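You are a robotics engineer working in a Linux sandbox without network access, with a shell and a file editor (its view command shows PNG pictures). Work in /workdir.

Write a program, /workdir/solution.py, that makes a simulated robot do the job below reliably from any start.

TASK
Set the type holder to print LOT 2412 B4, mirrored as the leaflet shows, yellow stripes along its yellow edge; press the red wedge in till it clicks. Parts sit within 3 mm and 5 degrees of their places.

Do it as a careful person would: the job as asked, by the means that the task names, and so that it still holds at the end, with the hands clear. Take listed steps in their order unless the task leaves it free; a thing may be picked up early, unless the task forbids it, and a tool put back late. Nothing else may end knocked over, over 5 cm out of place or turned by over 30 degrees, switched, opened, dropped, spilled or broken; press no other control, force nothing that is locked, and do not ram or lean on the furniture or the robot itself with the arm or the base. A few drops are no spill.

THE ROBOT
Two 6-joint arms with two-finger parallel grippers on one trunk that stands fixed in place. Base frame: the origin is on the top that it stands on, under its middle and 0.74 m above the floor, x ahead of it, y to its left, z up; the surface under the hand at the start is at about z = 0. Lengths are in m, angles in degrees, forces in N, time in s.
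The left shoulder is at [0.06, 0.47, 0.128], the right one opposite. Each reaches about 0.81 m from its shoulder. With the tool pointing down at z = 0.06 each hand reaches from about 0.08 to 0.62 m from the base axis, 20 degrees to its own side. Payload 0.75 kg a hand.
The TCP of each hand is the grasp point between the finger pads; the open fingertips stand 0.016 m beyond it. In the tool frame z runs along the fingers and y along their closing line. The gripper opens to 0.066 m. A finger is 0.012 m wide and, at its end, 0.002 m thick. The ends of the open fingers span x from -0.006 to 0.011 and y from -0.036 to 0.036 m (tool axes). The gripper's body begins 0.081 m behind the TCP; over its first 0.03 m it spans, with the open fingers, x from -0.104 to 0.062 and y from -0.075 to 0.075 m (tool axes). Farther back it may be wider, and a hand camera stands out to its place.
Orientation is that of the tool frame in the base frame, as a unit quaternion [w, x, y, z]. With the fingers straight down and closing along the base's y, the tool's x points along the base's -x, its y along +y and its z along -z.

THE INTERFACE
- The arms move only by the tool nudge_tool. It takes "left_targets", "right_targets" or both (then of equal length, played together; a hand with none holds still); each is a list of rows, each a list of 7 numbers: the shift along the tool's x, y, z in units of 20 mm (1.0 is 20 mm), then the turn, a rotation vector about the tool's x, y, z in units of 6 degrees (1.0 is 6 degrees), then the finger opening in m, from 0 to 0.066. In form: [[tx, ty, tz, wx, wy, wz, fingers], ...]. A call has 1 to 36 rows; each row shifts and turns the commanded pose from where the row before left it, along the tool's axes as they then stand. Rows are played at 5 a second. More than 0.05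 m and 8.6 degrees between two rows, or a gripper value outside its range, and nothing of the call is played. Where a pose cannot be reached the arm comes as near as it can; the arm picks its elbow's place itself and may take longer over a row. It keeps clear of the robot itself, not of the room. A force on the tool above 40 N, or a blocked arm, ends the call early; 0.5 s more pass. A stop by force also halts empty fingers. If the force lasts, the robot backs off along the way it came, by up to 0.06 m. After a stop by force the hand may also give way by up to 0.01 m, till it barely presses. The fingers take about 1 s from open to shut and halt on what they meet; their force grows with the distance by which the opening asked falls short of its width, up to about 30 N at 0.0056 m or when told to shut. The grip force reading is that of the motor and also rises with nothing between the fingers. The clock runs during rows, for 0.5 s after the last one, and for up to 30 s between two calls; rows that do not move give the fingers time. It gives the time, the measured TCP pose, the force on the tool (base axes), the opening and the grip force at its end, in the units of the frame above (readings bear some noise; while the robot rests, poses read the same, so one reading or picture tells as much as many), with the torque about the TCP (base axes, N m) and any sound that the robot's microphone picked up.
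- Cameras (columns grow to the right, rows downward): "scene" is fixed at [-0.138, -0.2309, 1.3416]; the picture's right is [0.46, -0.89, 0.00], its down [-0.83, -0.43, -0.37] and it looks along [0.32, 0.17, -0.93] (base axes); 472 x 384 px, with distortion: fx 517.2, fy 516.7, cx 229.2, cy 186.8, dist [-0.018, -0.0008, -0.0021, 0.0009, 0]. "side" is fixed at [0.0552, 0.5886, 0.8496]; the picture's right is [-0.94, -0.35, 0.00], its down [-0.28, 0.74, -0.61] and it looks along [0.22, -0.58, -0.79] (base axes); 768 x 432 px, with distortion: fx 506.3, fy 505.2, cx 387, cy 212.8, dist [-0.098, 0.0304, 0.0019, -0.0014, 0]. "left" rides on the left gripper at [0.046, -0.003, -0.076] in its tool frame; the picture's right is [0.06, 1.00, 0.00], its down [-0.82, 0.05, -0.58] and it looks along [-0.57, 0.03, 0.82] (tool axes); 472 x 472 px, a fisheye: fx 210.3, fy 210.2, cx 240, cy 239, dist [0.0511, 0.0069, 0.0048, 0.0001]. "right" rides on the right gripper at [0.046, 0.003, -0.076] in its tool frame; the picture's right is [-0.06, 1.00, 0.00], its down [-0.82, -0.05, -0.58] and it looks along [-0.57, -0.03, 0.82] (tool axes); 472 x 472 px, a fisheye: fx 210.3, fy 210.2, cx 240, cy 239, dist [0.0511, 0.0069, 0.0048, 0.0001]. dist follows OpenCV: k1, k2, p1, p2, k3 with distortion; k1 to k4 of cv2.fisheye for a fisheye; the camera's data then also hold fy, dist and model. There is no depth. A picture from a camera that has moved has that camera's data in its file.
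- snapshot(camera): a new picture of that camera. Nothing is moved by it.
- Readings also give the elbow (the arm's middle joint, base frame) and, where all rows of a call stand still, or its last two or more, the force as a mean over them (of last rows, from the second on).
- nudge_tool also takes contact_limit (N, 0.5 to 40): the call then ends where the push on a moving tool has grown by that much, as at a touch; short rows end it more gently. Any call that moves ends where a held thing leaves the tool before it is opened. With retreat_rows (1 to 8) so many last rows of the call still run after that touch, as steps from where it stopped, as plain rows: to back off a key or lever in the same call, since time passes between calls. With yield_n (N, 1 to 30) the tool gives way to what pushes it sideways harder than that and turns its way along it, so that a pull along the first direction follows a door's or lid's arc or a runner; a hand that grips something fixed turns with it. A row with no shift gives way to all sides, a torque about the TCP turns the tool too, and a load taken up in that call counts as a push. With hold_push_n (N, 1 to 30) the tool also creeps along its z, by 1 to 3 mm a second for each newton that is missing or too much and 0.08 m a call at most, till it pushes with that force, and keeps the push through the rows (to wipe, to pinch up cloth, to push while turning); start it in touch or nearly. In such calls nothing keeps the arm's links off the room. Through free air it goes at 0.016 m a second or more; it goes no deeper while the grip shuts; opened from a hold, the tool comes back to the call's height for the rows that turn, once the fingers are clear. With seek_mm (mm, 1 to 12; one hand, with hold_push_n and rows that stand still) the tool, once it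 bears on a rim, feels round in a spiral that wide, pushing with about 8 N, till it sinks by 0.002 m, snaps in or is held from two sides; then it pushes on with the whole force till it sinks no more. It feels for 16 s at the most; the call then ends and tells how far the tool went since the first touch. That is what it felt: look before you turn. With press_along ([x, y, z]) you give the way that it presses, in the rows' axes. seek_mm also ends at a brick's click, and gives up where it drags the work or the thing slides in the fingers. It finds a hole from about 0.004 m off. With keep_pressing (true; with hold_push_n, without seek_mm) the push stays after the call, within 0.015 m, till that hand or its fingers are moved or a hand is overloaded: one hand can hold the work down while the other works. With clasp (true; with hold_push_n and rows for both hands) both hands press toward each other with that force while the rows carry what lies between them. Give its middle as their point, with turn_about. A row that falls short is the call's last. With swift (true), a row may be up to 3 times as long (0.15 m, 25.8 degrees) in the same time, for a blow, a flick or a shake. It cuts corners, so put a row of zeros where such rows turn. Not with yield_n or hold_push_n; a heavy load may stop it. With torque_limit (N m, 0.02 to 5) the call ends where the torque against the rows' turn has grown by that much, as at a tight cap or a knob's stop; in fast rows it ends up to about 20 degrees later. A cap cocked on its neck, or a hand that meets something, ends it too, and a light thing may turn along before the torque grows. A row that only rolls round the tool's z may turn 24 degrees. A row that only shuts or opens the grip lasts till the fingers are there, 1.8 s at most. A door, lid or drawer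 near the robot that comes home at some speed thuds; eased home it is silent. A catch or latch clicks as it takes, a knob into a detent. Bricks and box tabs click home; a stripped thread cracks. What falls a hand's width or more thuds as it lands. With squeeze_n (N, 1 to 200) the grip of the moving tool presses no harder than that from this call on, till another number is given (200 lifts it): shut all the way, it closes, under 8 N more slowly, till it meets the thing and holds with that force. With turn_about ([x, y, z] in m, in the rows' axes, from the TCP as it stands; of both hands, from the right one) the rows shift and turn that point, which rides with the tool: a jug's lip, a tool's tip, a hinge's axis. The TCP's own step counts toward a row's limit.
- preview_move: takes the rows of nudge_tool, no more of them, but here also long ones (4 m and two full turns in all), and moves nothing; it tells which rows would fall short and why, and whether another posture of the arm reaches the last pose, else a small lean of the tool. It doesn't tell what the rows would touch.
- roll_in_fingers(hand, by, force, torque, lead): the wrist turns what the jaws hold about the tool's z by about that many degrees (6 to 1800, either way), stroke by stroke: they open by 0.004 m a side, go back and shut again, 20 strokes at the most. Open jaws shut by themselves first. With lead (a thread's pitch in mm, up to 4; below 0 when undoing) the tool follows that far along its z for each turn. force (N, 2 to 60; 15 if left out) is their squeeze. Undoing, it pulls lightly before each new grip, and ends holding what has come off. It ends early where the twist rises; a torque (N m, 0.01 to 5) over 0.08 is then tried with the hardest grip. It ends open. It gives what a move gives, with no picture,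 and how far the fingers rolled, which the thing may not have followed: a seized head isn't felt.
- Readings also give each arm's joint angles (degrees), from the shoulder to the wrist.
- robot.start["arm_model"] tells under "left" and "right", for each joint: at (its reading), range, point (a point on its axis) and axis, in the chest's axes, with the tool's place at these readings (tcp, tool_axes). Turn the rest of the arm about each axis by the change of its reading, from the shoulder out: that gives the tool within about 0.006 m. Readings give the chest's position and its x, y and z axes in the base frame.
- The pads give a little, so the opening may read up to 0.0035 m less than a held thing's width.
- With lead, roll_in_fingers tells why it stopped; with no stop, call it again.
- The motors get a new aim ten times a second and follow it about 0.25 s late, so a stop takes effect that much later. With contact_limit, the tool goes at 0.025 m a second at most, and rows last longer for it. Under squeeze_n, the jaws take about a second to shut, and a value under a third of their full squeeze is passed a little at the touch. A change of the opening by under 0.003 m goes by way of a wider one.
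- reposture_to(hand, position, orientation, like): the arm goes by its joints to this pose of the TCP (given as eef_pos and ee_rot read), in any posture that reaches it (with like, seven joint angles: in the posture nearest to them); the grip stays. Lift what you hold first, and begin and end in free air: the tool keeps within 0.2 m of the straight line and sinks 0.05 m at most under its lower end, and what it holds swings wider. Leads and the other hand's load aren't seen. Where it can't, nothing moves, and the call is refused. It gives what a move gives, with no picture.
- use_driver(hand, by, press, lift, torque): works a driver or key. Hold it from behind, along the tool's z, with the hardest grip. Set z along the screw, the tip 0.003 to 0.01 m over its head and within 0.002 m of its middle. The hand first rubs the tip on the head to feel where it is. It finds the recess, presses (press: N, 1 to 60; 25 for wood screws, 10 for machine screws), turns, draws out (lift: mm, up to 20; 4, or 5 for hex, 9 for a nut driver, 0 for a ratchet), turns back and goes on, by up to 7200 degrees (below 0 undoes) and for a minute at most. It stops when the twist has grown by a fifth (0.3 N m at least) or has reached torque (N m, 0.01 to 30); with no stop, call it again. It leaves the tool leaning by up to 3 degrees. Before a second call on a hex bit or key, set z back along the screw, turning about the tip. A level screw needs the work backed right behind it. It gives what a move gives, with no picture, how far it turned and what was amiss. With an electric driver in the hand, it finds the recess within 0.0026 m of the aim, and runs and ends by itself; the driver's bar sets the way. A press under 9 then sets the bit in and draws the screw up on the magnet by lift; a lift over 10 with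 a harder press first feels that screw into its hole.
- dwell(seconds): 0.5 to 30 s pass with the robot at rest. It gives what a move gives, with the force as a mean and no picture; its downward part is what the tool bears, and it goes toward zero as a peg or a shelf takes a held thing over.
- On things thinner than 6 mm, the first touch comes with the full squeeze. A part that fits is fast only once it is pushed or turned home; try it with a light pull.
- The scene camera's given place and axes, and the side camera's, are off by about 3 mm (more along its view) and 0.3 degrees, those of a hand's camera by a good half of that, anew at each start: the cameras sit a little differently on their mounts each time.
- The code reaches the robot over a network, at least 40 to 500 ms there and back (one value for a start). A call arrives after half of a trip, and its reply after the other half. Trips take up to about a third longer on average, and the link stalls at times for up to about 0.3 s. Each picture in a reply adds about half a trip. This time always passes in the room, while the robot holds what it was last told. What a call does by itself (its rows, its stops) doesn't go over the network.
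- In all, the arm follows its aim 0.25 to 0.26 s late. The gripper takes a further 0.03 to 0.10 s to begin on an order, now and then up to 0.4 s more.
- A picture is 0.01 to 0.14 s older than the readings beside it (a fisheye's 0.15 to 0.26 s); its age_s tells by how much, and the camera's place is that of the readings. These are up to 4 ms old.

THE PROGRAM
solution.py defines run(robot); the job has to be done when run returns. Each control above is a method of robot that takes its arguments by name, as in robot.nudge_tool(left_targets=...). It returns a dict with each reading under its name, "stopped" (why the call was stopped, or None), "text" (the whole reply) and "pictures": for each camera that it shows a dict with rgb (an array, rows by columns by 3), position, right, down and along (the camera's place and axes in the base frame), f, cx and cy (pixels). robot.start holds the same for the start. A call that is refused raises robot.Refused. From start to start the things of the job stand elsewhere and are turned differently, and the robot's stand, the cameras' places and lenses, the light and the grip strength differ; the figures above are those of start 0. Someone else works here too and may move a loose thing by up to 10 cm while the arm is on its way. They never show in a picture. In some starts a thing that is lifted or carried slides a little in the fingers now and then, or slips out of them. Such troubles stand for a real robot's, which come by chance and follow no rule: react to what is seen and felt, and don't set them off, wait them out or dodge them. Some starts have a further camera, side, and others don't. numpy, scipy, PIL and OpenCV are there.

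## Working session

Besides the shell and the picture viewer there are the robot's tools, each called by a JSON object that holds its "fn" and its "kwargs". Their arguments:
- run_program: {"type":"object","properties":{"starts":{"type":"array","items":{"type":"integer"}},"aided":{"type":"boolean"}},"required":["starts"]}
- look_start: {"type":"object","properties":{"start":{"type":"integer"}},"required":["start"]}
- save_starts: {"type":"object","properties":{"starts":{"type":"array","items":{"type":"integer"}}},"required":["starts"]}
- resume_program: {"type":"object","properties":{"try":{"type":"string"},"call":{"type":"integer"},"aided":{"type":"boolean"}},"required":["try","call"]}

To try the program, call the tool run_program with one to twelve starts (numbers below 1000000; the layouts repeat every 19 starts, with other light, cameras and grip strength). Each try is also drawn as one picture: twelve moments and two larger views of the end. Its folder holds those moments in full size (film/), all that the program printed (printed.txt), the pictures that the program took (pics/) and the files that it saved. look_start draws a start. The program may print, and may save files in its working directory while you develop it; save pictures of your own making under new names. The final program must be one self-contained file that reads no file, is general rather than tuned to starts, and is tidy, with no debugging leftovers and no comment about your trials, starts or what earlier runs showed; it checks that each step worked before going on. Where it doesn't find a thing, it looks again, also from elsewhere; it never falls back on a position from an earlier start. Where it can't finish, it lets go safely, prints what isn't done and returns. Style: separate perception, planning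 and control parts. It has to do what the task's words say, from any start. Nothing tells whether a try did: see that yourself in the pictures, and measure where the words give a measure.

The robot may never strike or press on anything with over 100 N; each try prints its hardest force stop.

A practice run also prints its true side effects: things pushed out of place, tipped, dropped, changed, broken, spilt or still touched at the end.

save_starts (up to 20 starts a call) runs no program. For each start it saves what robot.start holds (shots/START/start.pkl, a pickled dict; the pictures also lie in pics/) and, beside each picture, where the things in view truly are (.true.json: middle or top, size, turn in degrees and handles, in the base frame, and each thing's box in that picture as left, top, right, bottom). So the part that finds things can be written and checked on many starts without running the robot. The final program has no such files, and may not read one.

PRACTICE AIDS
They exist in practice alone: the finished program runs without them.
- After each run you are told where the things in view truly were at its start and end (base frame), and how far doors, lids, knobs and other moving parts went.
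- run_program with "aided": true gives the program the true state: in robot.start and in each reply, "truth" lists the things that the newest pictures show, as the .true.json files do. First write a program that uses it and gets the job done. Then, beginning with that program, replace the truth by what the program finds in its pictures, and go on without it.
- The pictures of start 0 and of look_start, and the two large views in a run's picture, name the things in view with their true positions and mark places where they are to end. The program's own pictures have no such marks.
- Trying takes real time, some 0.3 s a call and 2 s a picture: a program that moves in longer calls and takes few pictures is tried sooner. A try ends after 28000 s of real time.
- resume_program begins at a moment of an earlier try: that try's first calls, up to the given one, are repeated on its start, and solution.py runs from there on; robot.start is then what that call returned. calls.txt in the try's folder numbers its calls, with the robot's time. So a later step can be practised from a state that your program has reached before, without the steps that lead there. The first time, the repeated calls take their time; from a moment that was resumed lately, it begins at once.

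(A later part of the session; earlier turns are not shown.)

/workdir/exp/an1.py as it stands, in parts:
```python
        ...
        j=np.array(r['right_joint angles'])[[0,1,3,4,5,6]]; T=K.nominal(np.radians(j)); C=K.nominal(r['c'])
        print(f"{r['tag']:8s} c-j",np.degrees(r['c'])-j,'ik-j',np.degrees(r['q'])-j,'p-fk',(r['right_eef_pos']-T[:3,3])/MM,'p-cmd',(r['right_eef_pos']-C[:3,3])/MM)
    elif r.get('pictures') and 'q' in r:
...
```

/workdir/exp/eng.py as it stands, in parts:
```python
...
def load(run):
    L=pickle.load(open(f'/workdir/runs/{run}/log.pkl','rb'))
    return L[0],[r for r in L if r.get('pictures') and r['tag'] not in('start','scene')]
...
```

```bash
cd /workdir; cat src/b_arm.py; cat src/f_arm_control.py
```

```text
# ---------------------------------------------------------------- arm model

class Kinematics:
    """An arm's nominal chain, and the errors by which the real arm departs from it.

    The errors are six joint offsets, a step of the arm's foot and a step of the hand camera on its mount.
    """

    ERROR_SPREAD = np.r_[[2.5 * DEG] * 6, [6 * MM] * 3, [1 * DEG] * 3, [2 * MM] * 3, [0.25 * DEG] * 3]
    UPPER_ARM, FOREARM, HAND, ELBOW_CRANK = 0.306, 0.3, 0.2, 11.3 * DEG

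    def __init__(self, start, hand):
        model, chest, used = start["arm_model"][hand], np.array(start["chest position"]), [0, 1, 3, 4, 5, 6]
        self.home = np.radians(model["at"])[used]
        self.limits = np.radians(model["range"])[used]
        self.points = np.array(model["point"])[used] + chest
        self.axes = unit(np.array(model["axis"])[used])
        self.shoulder = self.points[1]
        self.tool = frame(Rotation.from_matrix(np.array(model["tool_axes"]).T).as_matrix(), model["tcp"] + chest)
        self.mount = inverse(self.tool) @ camera_frame(start["pictures"][hand])
        self.errors = np.zeros(18)

    def chain(self, joints):
        """The nominal tool pose, and a point and an axis for each joint."""
        link, points, axes = np.eye(4), [], []
        for point, axis, angle in zip(self.points, self.axes, joints - self.home):
            points.append(apply(link, point))
            axes.append(link[:3, :3] @ axis)
            rotation = turn(axis * angle)
            link = link @ frame(rotation, point - rotation @ point)
        return link @ self.tool, np.array(points), np.array(axes)

    def nominal(self, joints):
        return self.chain(joints)[0]

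    def jacobian(self, joints):
        """Shift and turn of the tool in base axes for each joint."""
        pose, points, axes = self.chain(joints)
        return np.vstack([np.cross(axes, pose[:3, 3] - points).T, axes.T])

    def nominal_joints(self, pose, joints):
        """The joint angles near the given ones for a nominal tool pose, or None."""
        joints = np.array(joints, float)
        for _ in range(25):
            now, points, axes = self.chain(joints)
            miss = np.r_[pose[:3, 3] - now[:3, 3], self.HAND * turn_vector(pose[:3, :3] @ now[:3, :3].T)]
            if np.linalg.norm(miss) < 1e-5:
                return joints
            slope = np.vstack([np.cross(axes, now[:3, 3] - points).T, self.HAND * axes.T])
            step = np.linalg.solve(slope.T @ slope + 1e-6 * np.eye(6), slope.T @ miss)
            joints += step * min(1, 0.4 / np.abs(step).max())
        return None

    def foot(self):
        rotation = turn(self.errors[9:12])
        return frame(rotation, self.points[0] - rotation @ self.points[0] + self.errors[6:9])

    def camera_mount(self):
        return stepped(self.mount, self.errors[12:])

    def pose(self, joints):
        """Where the tool truly is at these joint readings."""
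        return self.foot() @ self.nominal(joints + self.errors[:6])

    def camera(self, joints):
        """Where the camera truly is, and the step that each error gives it."""
        tool, points, axes = self.chain(joints + self.errors[:6])
        camera = tool @ self.camera_mount()
        pivots, axes = np.vstack([points, [self.points[0]] * 3]), np.vstack([axes, np.eye(3)])
        turns = np.hstack([np.cross(axes, camera[:3, 3] - pivots) @ camera[:3, :3], axes @ camera[:3, :3]])
        shifts = np.hstack([camera[:3, :3], np.zeros((3, 3))])
        return self.foot() @ camera, np.vstack([turns[:6], shifts, turns[6:], np.eye(6)]).T

    def joints_for(self, pose):
        """The joint readings at which the tool truly has this pose, elbow up, or None."""
        pose = inverse(self.foot()) @ pose
        wrist = apply(pose, -self.HAND * Z) - self.shoulder
        span = np.linalg.norm(wrist)
        if not 0.16 < span < 0.597:
            return None
        a, b, sign = self.UPPER_ARM, self.FOREARM, self.axes[0, 2]
        lean = np.arctan2(np.hypot(*wrist[:2]), wrist[2]) - np.arccos((a * a + span * span - b * b) / (2 * a * span))
        bend = np.pi - np.arccos((a * a + b * b - span * span) / (2 * a * b))
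        roll = wrap(heading(wrist) - heading(pose[:3, 1]) + np.pi / 2)
        seed = [sign * heading(wrist), lean - self.ELBOW_CRANK, bend + self.ELBOW_CRANK, 0, np.pi - lean - bend, sign * roll]
        joints = self.nominal_joints(pose, seed)
        if joints is None:
            return None
        joints = wrap(joints - self.errors[:6])
        inside = (joints > self.limits[:, 0] + 4 * DEG) & (joints < self.limits[:, 1] - 4 * DEG)
        return joints if inside.all() and joints[4] > 12 * DEG else None


def camera_frame(picture):
    axes = np.array([picture["right"], picture["down"], picture["along"]]).T
    return frame(Rotation.from_matrix(axes).as_matrix(), picture["position"])


# ---------------------------------------------------------------- control: one arm

class Arm:
    """Drives one arm in joint space and makes up for the way its soft joints trail their command."""

    LAG = np.array([0.12, 0.9, 0.42, 0.25, 0.22, 0.15]) * DEG
    STIFFNESS = np.array([150.0, 265.0, 250.0, 100.0, 100.0, 30.0])

    def __init__(self, robot, hand):
        self.robot, self.hand = robot, hand
        self.model = Kinematics(robot.start, hand)
        self.lag, self.bias, self.way = self.LAG.copy(), np.zeros(6), np.zeros(6)
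        self.opening = 0.066
        self.read(robot.start)
        self.command = self.joints.copy()

    def read(self, reply):
        w, x, y, z = reply[self.hand + "_ee_rot"]
        pose = frame(Rotation.from_quat([x, y, z, w]).as_matrix(), reply[self.hand + "_eef_pos"])
        coarse = np.radians(reply[self.hand + "_joint angles"])[[0, 1, 3, 4, 5, 6]]
        fine = self.model.nominal_joints(pose, coarse)
        self.joints = coarse if fine is None else fine
        self.width = reply[self.hand + "_width"]
        self.force = np.array(reply[self.hand + "_ft_force"])
        self.reply = reply

    @property
    def pose(self):
        return self.model.pose(self.joints)

    def play(self, commands):
        """Sends commanded joint angles as rows. Returns whether all of them were played."""
        for first in range(0, len(commands), 36):
            part = commands[first:first + 36]
            poses = [self.model.nominal(joints) for joints in [self.command] + part]
            steps = [difference(a, b) for a, b in zip(poses, poses[1:])]
            rows = [(step[:3] / 0.02).tolist() + (step[3:] / (6 * DEG)).tolist() + [self.opening] for step in steps]
            self.read(self.robot.nudge_tool(**{self.hand + "_targets": rows}))
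            self.command = part[-1]
            if self.reply["stopped"]:
                self.command, self.way = self.joints + self.bias, np.zeros(6)
                return False
        return True

    def between(self, start, end, stride):
        """Commands on the joint-space line from start to end, at most `stride` apart."""
        count = 1
        while True:
            commands = [start + (end - start) * (i / count) for i in range(count + 1)]
            poses = [self.model.nominal(joints) for joints in commands]
            steps = np.array([difference(a, b) for a, b in zip(poses, poses[1:])])
            excess = max(np.linalg.norm(steps[:, :3], axis=1).max() / stride,
                         np.linalg.norm(steps[:, 3:], axis=1).max() / (8.3 * DEG))
            if excess <= 1:
                return commands[1:]
            count = max(count + 1, int(count * excess))

    def follow(self, route, free=True, rest=1):
        """Moves through (joints, stride) legs. In free air, the end shows how far each joint trails."""
        commands, command, joints, before = [], self.command, self.joints, self.way.copy()
        start = joints
        for goal, stride in route:
            way = np.where(np.abs(goal - joints) > 0.06 * DEG, np.sign(goal - joints), 0)
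            taken_up = command + np.abs(way) * (way - self.way) * self.lag
            end = np.where(way != 0, goal + self.bias + way * self.lag, command)
            if np.abs(taken_up - command).max() > 0.1 * DEG:
                commands += self.between(command, taken_up, 0.045)
            commands += self.between(taken_up, end, stride)
            command, start, joints, self.way = end, joints, goal, np.where(way != 0, way, self.way)
        if not self.play(commands + [command] * rest):
            return False
        if free:
            surprise = np.where(way != 0, command - self.joints - self.bias - way * self.lag, 0)
            turned = (way * before < 0) & (np.abs(joints - start).max() < 12 * DEG) & (len(route) == 1)
            lag = np.clip(self.lag + 0.25 * turned * way * surprise, 0.4 * self.LAG, 1.8 * self.LAG)
            self.bias += surprise - way * (lag - self.lag)
            self.lag = lag
        return True

    def bear(self, force):
        """Changes the force that the tool puts on what it touches, without steering it aside."""
        change = self.model.jacobian(self.joints)[:3].T @ force / self.STIFFNESS
        end = self.command + change
        return self.play(self.between(self.command, end, 0.004) + [end])

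    def set_fingers(self, opening, rows=1):
        self.opening = float(opening)
        return self.play([self.command] * rows)
```

```bash
cd /workdir; cat exp/eng.py; cat exp/errmodel.py; cat exp/rectify.py; cat exp/x2.py
```

```text
exec(open('/workdir/src/a_geom.py').read())
import pickle
LUM=np.array([.3,.5,.2]); YEL=np.array([.5,.5,-1]); RED=np.array([1,-1,0.]); BLUE=np.array([-1,0,1.]); NONE=np.zeros(3)
class Pic:
    def __init__(s,p):
        s.p=p; s.img=cv2.GaussianBlur(p['rgb'].astype(np.float32),(0,0),0.6)
        s.given=frame(Rotation.from_matrix(np.array([p['right'],p['down'],p['along']]).T).as_matrix(),p['position'])
        s.f=np.array([p['f'],p['fy']]); s.c=np.array([p['cx'],p['cy']]); s.k=p['dist']
    def project(s,P):
        r=np.maximum(np.hypot(P[...,0],P[...,1]),1e-9); t=np.arctan2(r,P[...,2]); q=t*t; k=s.k
        return P[...,:2]*(t*(1+q*(k[0]+q*(k[1]+q*(k[2]+q*k[3]))))/r)[...,None]*s.f+s.c
    def rays(s,uv):
        d=(np.asarray(uv,float)-s.c)/s.f; r=np.maximum(np.linalg.norm(d,axis=-1),1e-9); t=r.copy(); k=s.k
        for _ in range(8):
            q=t*t; t=r/(1+q*(k[0]+q*(k[1]+q*(k[2]+q*k[3]))))
        return np.concatenate([d*(np.sin(t)/r)[...,None],np.cos(t)[...,None]],-1)
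    def sample(s,uv,img=None):
        uv=uv.astype(np.float32); return cv2.remap(s.img if img is None else img,uv[...,0],uv[...,1],cv2.INTER_CUBIC)
def load(run):
    L=pickle.load(open(f'/workdir/runs/{run}/log.pkl','rb'))
    return L[0],[r for r in L if r.get('pictures') and r['tag'] not in('start','scene')]
from base import quat2R
def hidden(d,cam,w,margin=1.5):
    """d: rays in tool frame"""
    out=d[...,2]<0.25*np.abs(d[...,0])
    for s in(-1,1):
        def pt(x,y,z): return np.array([x*MM,s*(y*MM+w/2),z*MM])-cam
        def side(a,b,ref):
            n=unit(np.cross(a,b)); n*=np.sign(n@ref); return d@n>-margin*DEG
        A=pt(8.5,0,15.5);B=pt(-1,0,15);I=pt(-24.8,6.3,-53);U=pt(12.5,17,-17);K=pt(20,20,-35);K2=pt(20,60,-35);ref=pt(0,20,-40)
        out|=side(B,I,ref)&((side(A,U,ref)&side(A,B,ref))|side(K,K2,ref))
    return out
def rect(c,ex,ey,n,sil,crease,step,tag,nb=True):
    """half edges of a rectangle; ex, ey half vectors; returns list of rows"""
    rows=[]
    for k,(o,t) in enumerate(((ex,ey),(-ex,ey),(ey,ex),(-ey,ex))):
        L=2*np.linalg.norm(t); m=step(L); u=(np.arange(m)+.5)/m*2-1; u*=max(0.3,1-2*MM/L)
        for a in u: rows.append((c+o+a*t,unit(t),unit(o),n,unit(o) if nb else n,sil,crease,tag))
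    return rows
def box(lo,hi,sil,step,tag,crease=NONE):
    lo,hi=np.array(lo)*MM,np.array(hi)*MM; c=(lo+hi)/2; h=(hi-lo)/2; rows=[]; E=np.eye(3)
    for a in range(3):
        for s in(-1,1):
            if a==2 and s<0: continue
            rows+=rect(c+s*h[a]*E[a],h[(a+1)%3]*E[(a+1)%3],h[(a+2)%3]*E[(a+2)%3],s*E[a],sil,crease,step,tag)
    return rows
class Shape:
    def __init__(s,rows):
        s.P,s.T,s.O,s.N,s.N2,s.sil,s.cr=[np.array([r[i] for r in rows],float) for i in range(7)]; s.tag=np.array([r[7] for r in rows])
def measure(pic,shape,T,reach,mask):
    """T object in camera"""
    eye=inverse(T)[:3,3]; v=unit(eye-shape.P); f1=(v*shape.N).sum(1); f2=(v*shape.N2).sum(1)
    col=np.where((f2<0)[:,None],shape.sil,shape.cr); ok=(f1>0.06)&col.any(1)&((f2<0)|(f2>0.1))
    Pc=apply(T,shape.P); uv=pic.project(Pc); ok&=mask(Pc)&(np.hypot(*(uv-pic.c).T)<250-reach)&(uv>reach+2).all(1)&(uv<470-reach).all(1)
    i=np.nonzero(ok)[0]
    if len(i)==0: return i,np.zeros((0,2)),np.zeros((0,2)),np.zeros(0)
    uv=uv[i]; t=unit(pic.project(apply(T,shape.P[i]+1e-4*shape.T[i]))-uv); n=np.c_[t[:,1],-t[:,0]]
    n*=np.sign(((pic.project(apply(T,shape.P[i]+1e-4*shape.O[i]))-uv)*n).sum(1))[:,None]
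    s=np.arange(-reach-1,reach+1.01,.5); f=np.einsum('nsc,nc->ns',pic.sample(uv[:,None]+s[:,None]*n[:,None]),col[i])
    g=f[:,:-2]-f[:,2:]; s=s[1:-1]
    pk=(g[:,1:-1]>=g[:,:-2])&(g[:,1:-1]>g[:,2:]); k=np.argmax(np.where(pk,g[:,1:-1],0)*np.exp(-.5*(s[1:-1]/reach)**2),1)+1; r=np.arange(len(i))
    a,b,c=g[r,k-1],g[r,k],g[r,k+1]; off=s[k]+.25*(a-c)/np.minimum(a-2*b+c,-1e-6); good=pk[r,k-1]&(b>3)
    return i[good],(uv+off[:,None]*n)[good],n[good],b[good]
import sys; sys.path.insert(0,'/workdir/exp')
from ba import *
from kin import Kin,IDX
def prep(run):
    st,V,obj=setup(run); B,obj,D=pickle.load(open(f'exp/ba_{run}.pkl','rb'))
    for p,(T,H,n,rms) in zip(V,B):
        p.T,p.H,p.n,p.rms=T,H,n,rms; h=p.h=p.r['hand']; K=p.K=Kin(st,h); q=np.radians(p.r['state'][h+'_joint angles'])[IDX]
        p.q=K.ik(p.tool[:3,3],p.tool[:3,:3],q)
    return st,V,obj,D
def torque(p):
    t,R,P,A=p.K.chain(p.q); pts=[(P[1]+P[2])/2,(P[2]+P[4])/2,t-0.11*R[:,2]]; m=[0.8,0.9,1.0]; first=[1,2,5]
    tau=np.zeros(6)
    for c,mm,f in zip(pts,m,[2,4,6]):
        for j in range(f): tau[j]+=A[j]@np.cross(c-P[j],[0,0,-9.81*mm])
    return tau
def feats(p,model):
    t,R,P,A=p.K.chain(p.q); c=p.given[:3,3]; Rc=p.given[:3,:3]
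    tw=lambda a,o:np.r_[Rc.T@np.cross(a,c-o),Rc.T@a]
    J=[tw(a,o) for a,o in zip(A,P)]; F=[];S=[]
    def add(f,s): F.extend(f); S.extend([s]*len(f))
    if 'o' in model: add(J,2*DEG)
    if 'm' in model: add(list(np.eye(6)[:3]),2*MM); add(list(np.eye(6)[3:]),.3*DEG)
    if 'M' in model: add(list(np.eye(6)[:3]),10*MM); add(list(np.eye(6)[3:]),3*DEG)
    if 'b' in model: add([np.r_[Rc.T@e,0,0,0] for e in np.eye(3)],4*MM); add([tw(e,P[0]) for e in np.eye(3)],1*DEG)
    tau=torque(p)
    if 'g' in model: add([J[j]*tau[j] for j in(1,2,3,4)],.5*DEG)
    if 's' in model: add([J[j]*np.sin(p.q[j]) for j in range(6)]+[J[j]*np.cos(p.q[j]) for j in range(6)],1*DEG)
    if '2' in model: add([J[j]*np.sin(2*p.q[j]) for j in range(6)]+[J[j]*np.cos(2*p.q[j]) for j in range(6)],1*DEG)
    if 'l' in model: add([J[j]*p.q[j] for j in range(6)],1*DEG)
    if 'k' in model: add([J[j]*np.tanh((p.r['qc'][j]-p.q[j])/(0.1*DEG)) if 'qc' in p.r else J[j]*0 for j in range(6)],.5*DEG)
    if 'K' in model: add([J[j]*np.tanh(tau[j]/.05) for j in (3,4)],.5*DEG)
    return np.array(F).T,np.array(S)
def fit(G,model,show=True):
    x=None; Ws=[np.linalg.inv(np.linalg.inv(p.H/10+np.eye(6))+spread(.3,.1)) for p in G]; FS=[feats(p,model) for p in G]; d=[difference(p.given,p.T) for p in G]; w=np.ones(len(G))
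    for it in range(8):
        H=np.diag(1/FS[0][1]**2); g=0
        for (F,_),W,e,k in zip(FS,Ws,d,w): H=H+k*F.T@W@F; g=g+k*F.T@W@e
        x=np.linalg.solve(H,g); r=np.array([e-F@x for (F,_),e in zip(FS,d)]); chi=np.array([a@W@a for a,W in zip(r,Ws)]); w=1/(1+chi/np.median(chi)/4)
    rr=np.array([np.r_[p.given[:3,:3]@a[:3]/MM,p.given[:3,:3]@a[3:]/DEG] for p,a in zip(G,r)])
    if show: print(model,len(G),'chi',np.median(chi).round(1),'res',1.48*np.median(np.abs(rr),0),'x/s',x/FS[0][1] if show>1 else '')
    return x,rr
if __name__=='__main__':
    st,V,obj,D=prep(sys.argv[1])
    for h in('right','left'):
        G=[p for p in V if p.h==h and p.n>=5 and p.rms<0.46]
        for p in G[:8]:
            d=difference(p.tool,p.T@inverse(p.M)); R=p.tool[:3,:3]; print(np.degrees(p.q).round(0),R@d[:3]/MM,R@d[3:]/DEG)
        for m in('M','om','oM','omb','ombg','ombs','ombl','ombk','ombgk','ombgs','ombgs2','ombgsk','ombgskK'): fit(G,m,2 if m in('om','ombs','ombgk') else 1)
import sys; sys.path.insert(0,'/workdir/exp')
from errmodel import *
def patch(p,T,xs,ys,z,plane='xy'):
    a,b=np.meshgrid(xs,ys); c=np.full_like(a,z)
    P={'xy':(a,b,c),'xz':(a,c,b),'yz':(c,a,b)}[plane]; Pc=apply(inverse(p.T)@T,np.stack(P,-1)*MM); uv=p.project(Pc)
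    ok=p.mask(Pc)&(np.hypot(*(uv-p.c).transpose(2,0,1))<252)&(uv>1).all(-1)&(uv<470).all(-1)
    return p.sample(uv,p.p['rgb'].astype(np.float32)),ok
for f in('a_geom','b_arm','f_arm_control'): exec(open(f'/workdir/src/{f}.py').read())
import pickle
np.set_printoptions(precision=2,suppress=True,linewidth=200)
LOG=[]
def save(): pickle.dump(LOG,open('log.pkl','wb'))
DOWN=np.diag([-1.,1,-1])
class A(Arm):
    def play(s,c):
        r=super().play(c); LOG.append(dict(s.reply,c=s.command,q=s.joints,tag=getattr(s,'tag',''),hand=s.hand))
        extra=[l for l in s.reply['text'].split('\n') if not l.startswith(('t:','left','right','chest'))]
        if extra: print('TEXT',extra,[k for k in s.reply if not k.startswith(('left','right','chest'))])
        return r
    def go(s,T,tag='',stride=0.04,free=True,ref=None):
        s.tag=tag; g=s.model.joints_for(T); s.follow([(g,stride)],free); s.show(tag,T if ref is None else ref)
    def show(s,tag,T): print(tag,s.reply['t'],'e',(s.pose[:3,3]-T[:3,3])/MM,'F',s.force,'c-q-b',(s.command-s.joints-s.bias)/DEG,'lag',s.lag/DEG)
    def snap(s,tag='',name=None):
        r=s.robot.snapshot(camera=s.hand); LOG.append(dict(r,tag=tag,hand=s.hand,state=s.reply,q=s.joints,pose=s.pose))
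        s.truth=r.get('truth',[])
        for t in s.truth:
            if name and t['name'] in name and np.linalg.norm(np.array(t['centre'])-s.pose[:3,3])<0.2: print('   ',tag,t['name'],t['centre'],t['yaw'],t['tilt'],t['foot_top_z'])
    def find(s,name):
        t=min((t for t in s.truth if t['name']==name),key=lambda t:np.linalg.norm(np.array(t['centre'])-s.pose[:3,3]))
        T=flat_frame(*t['centre'][:2],t['foot_top_z'][0],t['yaw']*DEG)
        return T@frame(None,(0,-0.037,0)) if 'holder' in name else T
def tool(T,tip,flip=0): return T@frame(turn(Z*np.pi*flip)@DOWN,(0,0,tip+0.016))@frame(None,(-0.003,0,0))
```

```bash
cd /workdir; cat exp/ba.py; cat solution.py; cat up.py; cat exp/crops.py; cat shots/0/pics/000_scene.true.json | head -c 3000; ls shots/0/pics
```

```text
import sys; sys.path.insert(0,'/workdir/exp')
from eng import *
from scipy.optimize import least_squares
import scipy.sparse as sp, scipy.sparse.linalg as sla
np.set_printoptions(precision=2,suppress=True,linewidth=200)
D=dict(tw=8,tl=14,th=20,sw=7.5,s0=-13.5,s1=-9.5,sz=20.2,bw=5,bl=14,bh=18,ww=8,wl=14,wh=25,hl=103,hw=26.5,hh=22,yl=91,y0=-24,y1=-19,yz=22.1,il=92,iw=15,fz=6)
def shapes(D):
    g=type('G',(),D); st=lambda L:5 if L>0.012 else 2; sl=lambda L:30 if L>0.1 else (6 if L>0.02 else 2)
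    def decal(x,y0,y1,z,st,tag,col=YEL): return rect(np.array([0,(y0+y1)/2,z])*MM,X*x*MM,Y*(y1-y0)/2*MM,Z,col,col,st,tag,False)
    t=box((-g.tw,-g.tl,0),(g.tw,g.tl,g.th),-LUM,st,'t')+decal(g.sw,g.s0,g.s1,g.sz,st,'s')
    b=box((-g.bw,-g.bl,0),(g.bw,g.bl,g.bh),YEL,st,'b'); w=box((-g.ww,-g.wl,0),(g.ww,g.wl,g.wh),RED,st,'w')
    h=box((-g.hl,-g.hw,0),(g.hl,g.hw,g.hh),BLUE,sl,'h')+decal(g.yl,g.y0,g.y1,g.yz,sl,'y')
    return {'t':Shape(t),'b':Shape(b),'w':Shape(w),'h':Shape(h)}
def setup(run):
    st,S=load(run); obj={}
    for r in S:
        for t in r['truth']:
            if (max(t['size'])>0.04 and 'holder' not in t['name']) or t['tilt']: continue
            k='h' if 'holder' in t['name'] else 'b' if 'brass' in t['name'] else 'w' if 'wedge' in t['name'] else 't'
            T=flat_frame(*t['centre'][:2],t['foot_top_z'][0],t['yaw']*DEG)
            if k=='h': T=T@frame(None,(0,-0.0375,0))
            obj[(t['name'],tuple(t['centre']))]=[k,T]
    V=[]
    for r in S:
        h=r['hand']; p=Pic(r['pictures'][h]); s=r['state']; p.tool=frame(quat2R(s[h+'_ee_rot']),s[h+'_eef_pos']); p.M=inverse(p.tool)@p.given; p.r=r; p.w=s[h+'_width']
        p.mask=(lambda p:lambda Pc:~hidden(unit(Pc)@p.M[:3,:3].T,p.M[:3,3],p.w))(p); V.append(p)
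    return st,V,obj
def coarse(p,obj):
    im=p.img; L=im@LUM; bg=cv2.medianBlur(np.clip(L,0,255).astype(np.uint8),61).astype(np.float32)+5
    loc=np.abs(L-bg)/bg; dark=cv2.GaussianBlur(np.minimum(loc,.6).astype(np.float32),(0,0),4)
    ye=(im@YEL/(L+20)).astype(np.float32); ye=cv2.GaussianBlur(np.clip(ye-cv2.blur(ye,(25,25)),0,1),(0,0),2.5)*3
    re=cv2.GaussianBlur(np.clip(im@RED/(L+20)-.4,0,.6).astype(np.float32),(0,0),4)
    P=[];ch=[];W=[]
    for k,T in obj.values():
        if k=='h':
            for x in np.linspace(-.088,.088,12): P.append(apply(T,[x,-.021,.022])); ch.append(1); W.append(.4)
        else: P.append(apply(T,[0,0,.011])); ch.append({'t':0,'b':1,'w':2}[k]); W.append(1)
    P=np.array(P); maps=np.stack([dark,ye,re]); ch=np.array(ch); W=np.array(W)
    uu=np.stack(np.meshgrid(np.arange(472),np.arange(472)),-1); ok=p.mask(p.rays(uu))&(np.hypot(*(uu-p.c).transpose(2,0,1))<245); maps=np.where(cv2.erode(ok.astype(np.uint8),np.ones((7,7))),maps,0.2)
    rng=np.random.default_rng(0); x=np.zeros(6); sc=np.r_[[5*MM]*3,[3*DEG]*3]; Pt=apply(inverse(p.tool),P)
    for f in(1,.5,.25,.12,.06):
        xs=x+rng.normal(size=(6000,6))*sc*f; xs[0]=x; R=Rotation.from_rotvec(xs[:,3:]).as_matrix()
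        Q=np.einsum('nij,nki->nkj',R,Pt[None]-xs[:,None,:3]); uv=np.clip(np.round(p.project(apply(inverse(p.M),Q))).astype(int),0,471)
        s=(maps[ch[None],uv[...,1],uv[...,0]]*W).sum(1)-0.02*((xs/sc)**2).sum(1); x=xs[np.argmax(s)]
    p.T=stepped(p.tool,x)@p.M
def gather(V,obj,SH,reach):
    O=[]
    for a,p in enumerate(V):
        for b,(k,T) in enumerate(obj.values()):
            Tc=inverse(p.T)@T
            if np.linalg.norm(Tc[:3,3])>0.36: continue
            i,uv,n,g=measure(p,SH[k],Tc,reach,p.mask)
            if len(i)>6: O.append((a,b,i,uv,n,g))
    return O
def bundle(V,obj,D,free,reach,move_obj=True,O=None,sig=0.3):
    SH=shapes(D); SD={k:shapes({**D,k:D[k]+0.05}) for k in free}; ob=list(obj.values()); O=O or gather(V,obj,SH,reach)
    n=6*len(V)+3*len(ob)+len(free); H=np.zeros((n,n)); g=np.zeros(n); stat={}
    for p in V: p.n=0; p.H=np.zeros((6,6)); p.res=[]
    for a,b,i,uv,nn,gg in O:
        p=V[a]; k,T=ob[b]; f=lambda Tc,P:((p.project(apply(Tc,P))-uv)*nn).sum(1); P=SH[k].P[i]; r=f(inverse(p.T)@T,P)
        J=[(f(inverse(stepped(p.T,e*1e-6))@T,P)-r)/1e-6 for e in np.eye(6)]+[(f(inverse(p.T)@stepped(T,e*1e-6),P)-r)/1e-6 for e in np.eye(6)[[0,1,5]]]
        J=np.array(J+[(f(inverse(p.T)@T,SD[q][k].P[i])-r)/0.05 for q in free]).T; w=1/(1+(r/(0.25*reach))**2)/sig**2*np.minimum(gg/10,1)*np.where(SH[k].P[i,2]<1e-4,0.1,1)
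        ix=np.r_[6*a+np.arange(6),6*len(V)+3*b+np.arange(3),6*len(V)+3*len(ob)+np.arange(len(free))].astype(int)
        H[np.ix_(ix,ix)]+=J.T@(J*w[:,None]); g[ix]+=J.T@(w*r); p.n+=1; p.H+=(J.T@(J*w[:,None]))[:6,:6]; p.res+=list(r)
        for t in set(SH[k].tag[i]): stat.setdefault(t,[]).extend(r[SH[k].tag[i]==t])
    for a,p in enumerate(V):
        W=np.linalg.inv(spread(15,4)); s=slice(6*a,6*a+6); H[s,s]+=W; g[s]+=W@difference(p.given,p.T)
    for b,o in enumerate(ob):
        if len(o)<3: pass
        s=slice(6*len(V)+3*b,6*len(V)+3*b+3); W=np.diag([1/(.3*MM)**2]*2+[1/(.3*DEG)**2])*(1 if move_obj else 1e6)*(0.01 if o[0]=='h' else 1); H[s,s]+=W; g[s]+=W@difference(T0[b],o[1])[[0,1,5]]
    for j in range(len(free)): H[n-1-j,n-1-j]+=1
    x=-np.linalg.solve(H,g)
    for a,p in enumerate(V): p.T=stepped(p.T,x[6*a:6*a+6])
    for b,o in enumerate(ob): d=x[6*len(V)+3*b:][:3]; o[1]=stepped(o[1],[d[0],d[1],0,0,0,d[2]])
    for j,q in enumerate(free): D[q]+=x[n-len(free)+j]
    print(reach,{t:(len(v),round(np.median(v),2),round(1.48*np.median(np.abs(v)),2)) for t,v in stat.items()})
if __name__=='__main__':
    st,V,obj=setup(sys.argv[1]); T0=[o[1].copy() for o in obj.values()]
    for p in V: coarse(p,obj)
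    for reach in(6,5,4,3): bundle(V,obj,D,[],reach,False)
    free='tw tl th sw s0 s1 sz bw bl bh ww wl wh hl hw hh yl y0 y1 yz'.split()
    for reach in(3,3,2,2,2,1.5,1.5): bundle(V,obj,D,free,reach)
    print({k:round(float(v),2) for k,v in D.items()})
    for (n,_),o,t in zip(obj,obj.values(),T0): print(n,difference(t,o[1])[[0,1,5]]/[MM,MM,DEG],end='; ')
    pickle.dump(([(p.T,p.H,p.n,1.48*np.median(np.abs(p.res)) if p.res else 9) for p in V],obj,D),open(f'exp/ba_{sys.argv[1]}.pkl','wb'))
    print(); print(' '.join(f"{i}:{p.n}/{1.48*np.median(np.abs(p.res)) if p.res else 9:.2f}" for i,p in enumerate(V)))
    SH=shapes(D); tiles=[]
    for a in map(int,sys.argv[2:]):
        p=V[a]; im=cv2.resize(p.p['rgb'][:300,:,::-1],None,fx=2,fy=2,interpolation=cv2.INTER_CUBIC)
        for k,T in obj.values():
            i,uv,n,g=measure(p,SH[k],inverse(p.T)@T,1.5,p.mask)
            for u in p.project(apply(inverse(p.T)@T,SH[k].P[i])): cv2.circle(im,tuple(((u+.5)*2*8-4).astype(int)),6,(255,0,255),-1,cv2.LINE_AA,3)
        tiles.append(im)
    cv2.imwrite('v/a.png',np.vstack([np.hstack(tiles[i:i+2]) for i in range(0,len(tiles),2)]))
exec(open('/workdir/exp/x2.py').read())
def run(robot):
    try: body(robot)
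    finally: save()
def body(robot):
    old=pickle.load(open('/workdir/runs/006_start0/log.pkl','rb'))
    class F: pass
    f=F(); f.start=old[0]; f.nudge_tool=robot.nudge_tool; f.snapshot=robot.snapshot
    R=A(f,'right'); R.model.errors=pickle.load(open('/workdir/exp/err0.pkl','rb'))['right']; last=[r for r in old if 'c' in r][-1]; R.read(last); R.command=last['c']
    R.set_fingers(0.042); R.snap('look')
    name='lock wedge'; tip=0.014; x=-0.081; N=[name,'type holder']
    P=R.find(name)
    for z in(0.06,0.025,0.01,0): R.go(moved(tool(P,tip),Z*z),'down',0.04 if z>0.02 else 0.006)
    R.set_fingers(0.0); R.snap('gripped',[name]); G=inverse(R.find(name))@R.pose
    R.go(moved(R.pose,Z*0.07),'lift',0.015)
    H=R.find('type holder'); S=H@frame(None,(x,0,0.022))@G; side=H[:3,1]
    R.go(moved(S,Z*0.04),'over'); R.snap('over',N)
    for z in(0.02,0.01,0.004): R.go(moved(S,Z*z+side*0.003),'glide',0.005)
    R.snap('rim',N)
    for z in(2,0,-1,-2,-3,-3,-4,-2,0,-2): R.go(moved(S,Z*z*MM+side*0.003),f'touch{z}',0.002,False,S)
    R.snap('touch',N)
    for y in(1.5,0,-1.5,-3,-4.5,-6,-7.5):
        R.go(moved(S,-Z*0.002+side*y*MM),f'slide{y}',0.001,False,S)
        if R.pose[2,3]<S[2,3]-0.0015: break
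    R.snap('slid',N); S=moved(S,side*(side@(R.pose-S)[:3,3]))
    for z in(-5,-7,-9): R.go(moved(S,Z*z*MM),f'in{z}',0.002,False,S)
    R.snap('in',N)
    for fz in(10,14,18,22,26,30,34):
        R.bear(0.8*(R.force*[.5,.5,1]-Z*fz)); R.show(f'press{fz}',S)
        if fz in(18,26,34): R.snap('press',N)
    for fz in(15,0,0,-4,-6):
        R.bear(0.8*(R.force*[.5,.5,1]-Z*fz)); R.show(f'ease{fz}',S)
    R.snap('eased',N)
import sys,cv2
f=sys.argv[1]; out=sys.argv[2]; k=float(sys.argv[3])
im=cv2.imread(f)
if len(sys.argv)>4:
    x0,y0,x1,y1=map(int,sys.argv[4:8]); im=im[y0:y1,x0:x1]
cv2.imwrite(out,cv2.resize(im,None,fx=k,fy=k,interpolation=cv2.INTER_CUBIC))
import sys; sys.path.insert(0,'/workdir/exp')
from eng import *
import json,glob
tiles=[]
for i in range(19):
    s=pickle.load(open(f'shots/{i}/start.pkl','rb'))
    for h in('left','right'):
        p=Pic(s['pictures'][h]); d=json.load(open(glob.glob(f'shots/{i}/pics/*{h}.true.json')[0])); d=d if isinstance(d,list) else d['things']
        for t in d:
            if 'brass' in t['name'] or (t['tilt']>30) or ('wedge' in t['name'] and i%2):
                P=apply(inverse(p.given),t['centre']); uv=p.project(P)
                if np.linalg.norm(P)<0.4 and uv[1]<230 and np.hypot(*(uv-p.c))<225:
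                    im=cv2.resize(cv2.getRectSubPix(p.p['rgb'],(56,56),tuple(map(float,uv)))[...,::-1],None,fx=3.5,fy=3.5,interpolation=cv2.INTER_CUBIC).copy(); cv2.putText(im,f"{i}{h[0]} {t['name'][:8]}",(2,12),0,.45,(255,0,0)); tiles.append(im)
while len(tiles)%9: tiles.append(tiles[0]*0)
cv2.imwrite('v/a.png',np.vstack([np.hstack(tiles[i:i+9]) for i in range(0,len(tiles),9)]))
{"time_s": 0.0, "things": [{"name": "type holder", "centre": [0.285, -0.04, 0.011], "size": [0.206, 0.127, 0.022], "yaw": -90.0, "tilt": 0, "foot_top_z": [0.0, 0.022], "box": [191, 188, 269, 246]}, {"name": "letter l type", "centre": [0.034, -0.108, 0.011], "size": [0.016, 0.028, 0.022], "yaw": 39.0, "tilt": 0, "foot_top_z": [0.0, 0.022], "box": [209, 298, 221, 307]}, {"name": "letter o type", "centre": [0.032, 0.159, 0.011], "size": [0.016, 0.028, 0.022], "yaw": 46.0, "tilt": 0, "foot_top_z": [0.0, 0.022], "box": [118, 250, 131, 261]}, {"name": "letter t type", "centre": [0.493, 0.275, 0.011], "size": [0.016, 0.028, 0.022], "yaw": -134.0, "tilt": 0, "foot_top_z": [0.0, 0.022], "box": [168, 98, 178, 108]}, {"name": "brass space", "centre": [0.107, 0.139, 0.009], "size": [0.01, 0.028, 0.018], "yaw": 82.0, "tilt": 0, "foot_top_z": [0.0, 0.018], "box": [141, 229, 150, 240]}, {"name": "figure two type", "centre": [0.335, -0.19, 0.011], "size": [0.016, 0.028, 0.022], "yaw": -111.0, "tilt": 0, "foot_top_z": [0.0, 0.022], "box": [288, 210, 300, 223]}, {"name": "figure four type", "centre": [0.182, -0.097, 0.011], "size": [0.016, 0.028, 0.022], "yaw": 58.0, "tilt": 0, "foot_top_z": [0.0, 0.022], "box": [232, 245, 243, 256]}, {"name": "figure one type", "centre": [0.426, 0.372, 0.011], "size": [0.016, 0.028, 0.022], "yaw": -110.0, "tilt": 0, "foot_top_z": [0.0, 0.022], "box": [128, 101, 139, 113]}, {"name":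 "figure two type", "centre": [0.162, 0.0, 0.011], "size": [0.016, 0.028, 0.022], "yaw": 155.0, "tilt": 0, "foot_top_z": [0.0, 0.022], "box": [197, 234, 207, 247]}, {"name": "brass space", "centre": [0.445, 0.22, 0.009], "size": [0.01, 0.028, 0.018], "yaw": 109.0, "tilt": 0, "foot_top_z": [0.0, 0.018], "box": [179, 118, 184, 129]}, {"name": "letter b type", "centre": [0.143, 0.08, 0.011], "size": [0.016, 0.028, 0.022], "yaw": -50.0, "tilt": 0, "foot_top_z": [0.0, 0.022], "box": [168, 227, 176, 240]}, {"name": "figure four type", "centre": [0.378, 0.021, 0.011], "size": [0.016, 0.028, 0.022], "yaw": 142.0, "tilt": 0, "foot_top_z": [0.0, 0.022], "box": [228, 165, 237, 178]}, {"name": "lock wedge", "centre": [0.3, -0.325, 0.018], "size": [0.016, 0.028, 0.025], "yaw": -104.0, "tilt": 0, "foot_top_z": [0.005, 0.03], "box": [329, 247, 337, 256]}, {"name": "figure seven type", "centre": [0.293, 0.195, 0.016], "size": [0.016, 0.028, 0.022], "yaw": -90.0, "tilt": 0, "foot_top_z": [0.005, 0.027], "box": [158, 162, 168, 175]}, {"name": "type case", "centre": [0.262, 0.215, 0.005], "size": [0.2, 0.15, 0.01], "yaw": -90.0, "tilt": 0, "foot_top_z": [0.0, 0.01], "box": [107, 140, 195, 214]}, {"name": "figure eight type", "centre": [0.231, 0.155, 0.016], "size": [0.016, 0.028, 0.022], "yaw": -90.0, "tilt": 0, "foot_top_z": [0.005, 0.027], "box": [159, 187, 169, 199]}]}000_left.json
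000_left.png
000_left.true.json
000_right.json
000_right.png
000_right.true.json
000_scene.json
000_scene.png
000_scene.true.json
000_side.json
000_side.png
000_side.true.json
```

View /workdir/start0/pics/000_scene.png

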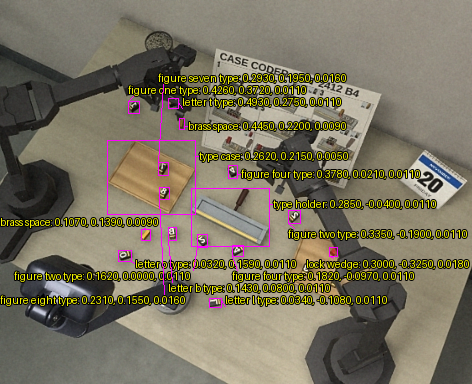

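View /workdir/start0/pics/000_right.png

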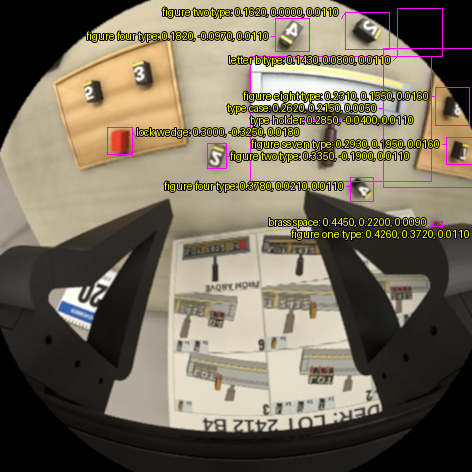

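View /workdir/start0/pics/000_side.png

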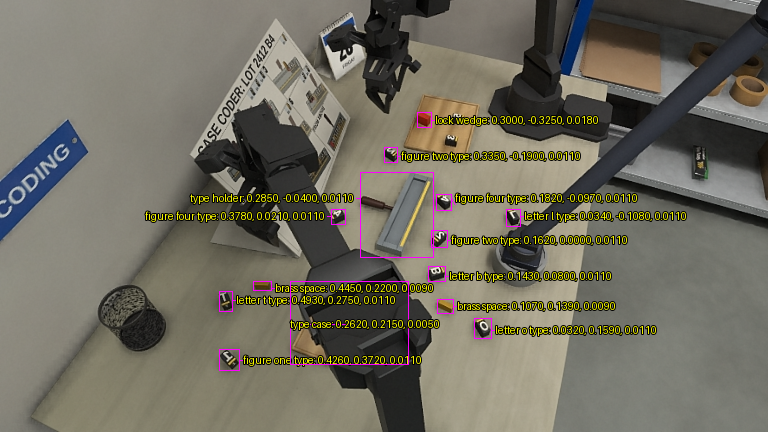

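```bash
cd /workdir; cat > exp/lay.py <<'E'
import pickle,json,glob,cv2,numpy as np
ims=[]
for i in range(19):
    s=pickle.load(open(f'shots/{i}/start.pkl','rb')); p=s['pictures']['scene']
    print(i,p['rgb'].shape,np.round(p['position'],2),round(p['f']),list(s['pictures']), s['pictures']['left']['rgb'].shape, round(s['pictures']['left']['f']),np.round(s['left_eef_pos'],2),np.round(s['right_eef_pos'],2))
    im=p['rgb'][...,::-1].copy(); im=cv2.resize(im,(472,384)); cv2.putText(im,str(i),(5,20),0,.7,(0,0,255),2); ims.append(im)
ims.append(ims[0]*0)
cv2.imwrite('v/a.png',np.vstack([np.hstack(ims[i:i+4]) for i in range(0,12,4)]))
cv2.imwrite('v/b.png',np.vstack([np.hstack(ims[i:i+4]) for i in range(12,20,4)]))
E
python3 exp/lay.py
```

```text
0 (384, 472, 3) [-0.14 -0.23  1.34] 517 ['scene', 'right', 'left', 'side'] (472, 472, 3) 210 [0.37 0.2  0.22] [ 0.32 -0.15  0.21]
1 (384, 472, 3) [ 0.34 -0.23  1.45] 486 ['scene', 'right', 'left', 'side'] (472, 472, 3) 210 [0.33 0.14 0.22] [ 0.33 -0.14  0.22]
2 (384, 472, 3) [-0.16 -0.17  1.04] 466 ['scene', 'right', 'left', 'side'] (472, 472, 3) 210 [0.35 0.03 0.22] [ 0.32 -0.27  0.3 ]
3 (384, 472, 3) [ 0.18 -0.48  1.39] 494 ['scene', 'right', 'left', 'side'] (472, 472, 3) 210 [0.35 0.08 0.22] [ 0.32 -0.15  0.22]
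4 (384, 472, 3) [ 0.43 -0.14  1.07] 403 ['scene', 'right', 'left', 'side'] (472, 472, 3) 210 [0.34 0.1  0.22] [ 0.32 -0.15  0.22]
5 (384, 472, 3) [-0.26  0.03  1.37] 517 ['scene', 'right', 'left', 'side'] (472, 472, 3) 210 [0.33 0.12 0.22] [ 0.35 -0.23  0.22]
6 (384, 472, 3) [-0.26 -0.05  1.38] 517 ['scene', 'right', 'left', 'side'] (472, 472, 3) 210 [0.33 0.14 0.22] [ 0.32 -0.16  0.27]
7 (384, 472, 3) [0.03 0.3  1.08] 388 ['scene', 'right', 'left', 'side'] (472, 472, 3) 210 [0.32 0.14 0.22] [ 0.33 -0.13  0.22]
8 (384, 472, 3) [ 0.14 -0.22  1.12] 502 ['scene', 'right', 'left', 'side'] (472, 472, 3) 210 [0.35 0.06 0.21] [ 0.28 -0.21  0.29]
9 (384, 472, 3) [-0.18 -0.28  1.41] 517 ['scene', 'right', 'left', 'side'] (472, 472, 3) 210 [0.32 0.15 0.27] [ 0.34 -0.08  0.21]
10 (384, 472, 3) [-0.   -0.2   1.11] 358 ['scene', 'right', 'left', 'side'] (472, 472, 3) 210 [0.34 0.11 0.24] [ 0.37 -0.2   0.22]
11 (384, 472, 3) [0.57 0.03 1.07] 422 ['scene', 'right', 'left', 'side'] (472, 472, 3) 210 [0.32 0.16 0.28] [ 0.34 -0.1   0.21]
12 (384, 472, 3) [0.07 0.02 1.07] 449 ['scene', 'right', 'left', 'side'] (472, 472, 3) 210 [0.3  0.3  0.33] [ 0.35 -0.04  0.21]
13 (384, 472, 3) [-0.02 -0.02  1.08] 436 ['scene', 'right', 'left', 'side'] (472, 472, 3) 210 [0.34 0.11 0.22] [ 0.31 -0.18  0.29]
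14 (384, 472, 3) [-0.1  -0.34  1.4 ] 517 ['scene', 'right', 'left', 'side'] (472, 472, 3) 210 [0.33 0.12 0.25] [ 0.35 -0.23  0.24]
15 (384, 472, 3) [ 0.5  -0.15  1.1 ] 358 ['scene', 'right', 'left', 'side'] (472, 472, 3) 210 [0.29 0.01 0.21] [ 0.29 -0.2   0.3 ]
16 (384, 472, 3) [-0.1   0.09  1.05] 423 ['scene', 'right', 'left', 'side'] (472, 472, 3) 210 [0.32 0.15 0.25] [ 0.32 -0.14  0.27]
17 (384, 472, 3) [-0.14  0.    1.12] 485 ['scene', 'right', 'left', 'side'] (472, 472, 3) 210 [0.32 0.15 0.25] [ 0.33 -0.12  0.22]
18 (384, 472, 3) [ 0.09 -0.07  1.46] 517 ['scene', 'right', 'left', 'side'] (472, 472, 3) 210 [0.33 0.12 0.25] [ 0.27 -0.11  0.28]
```

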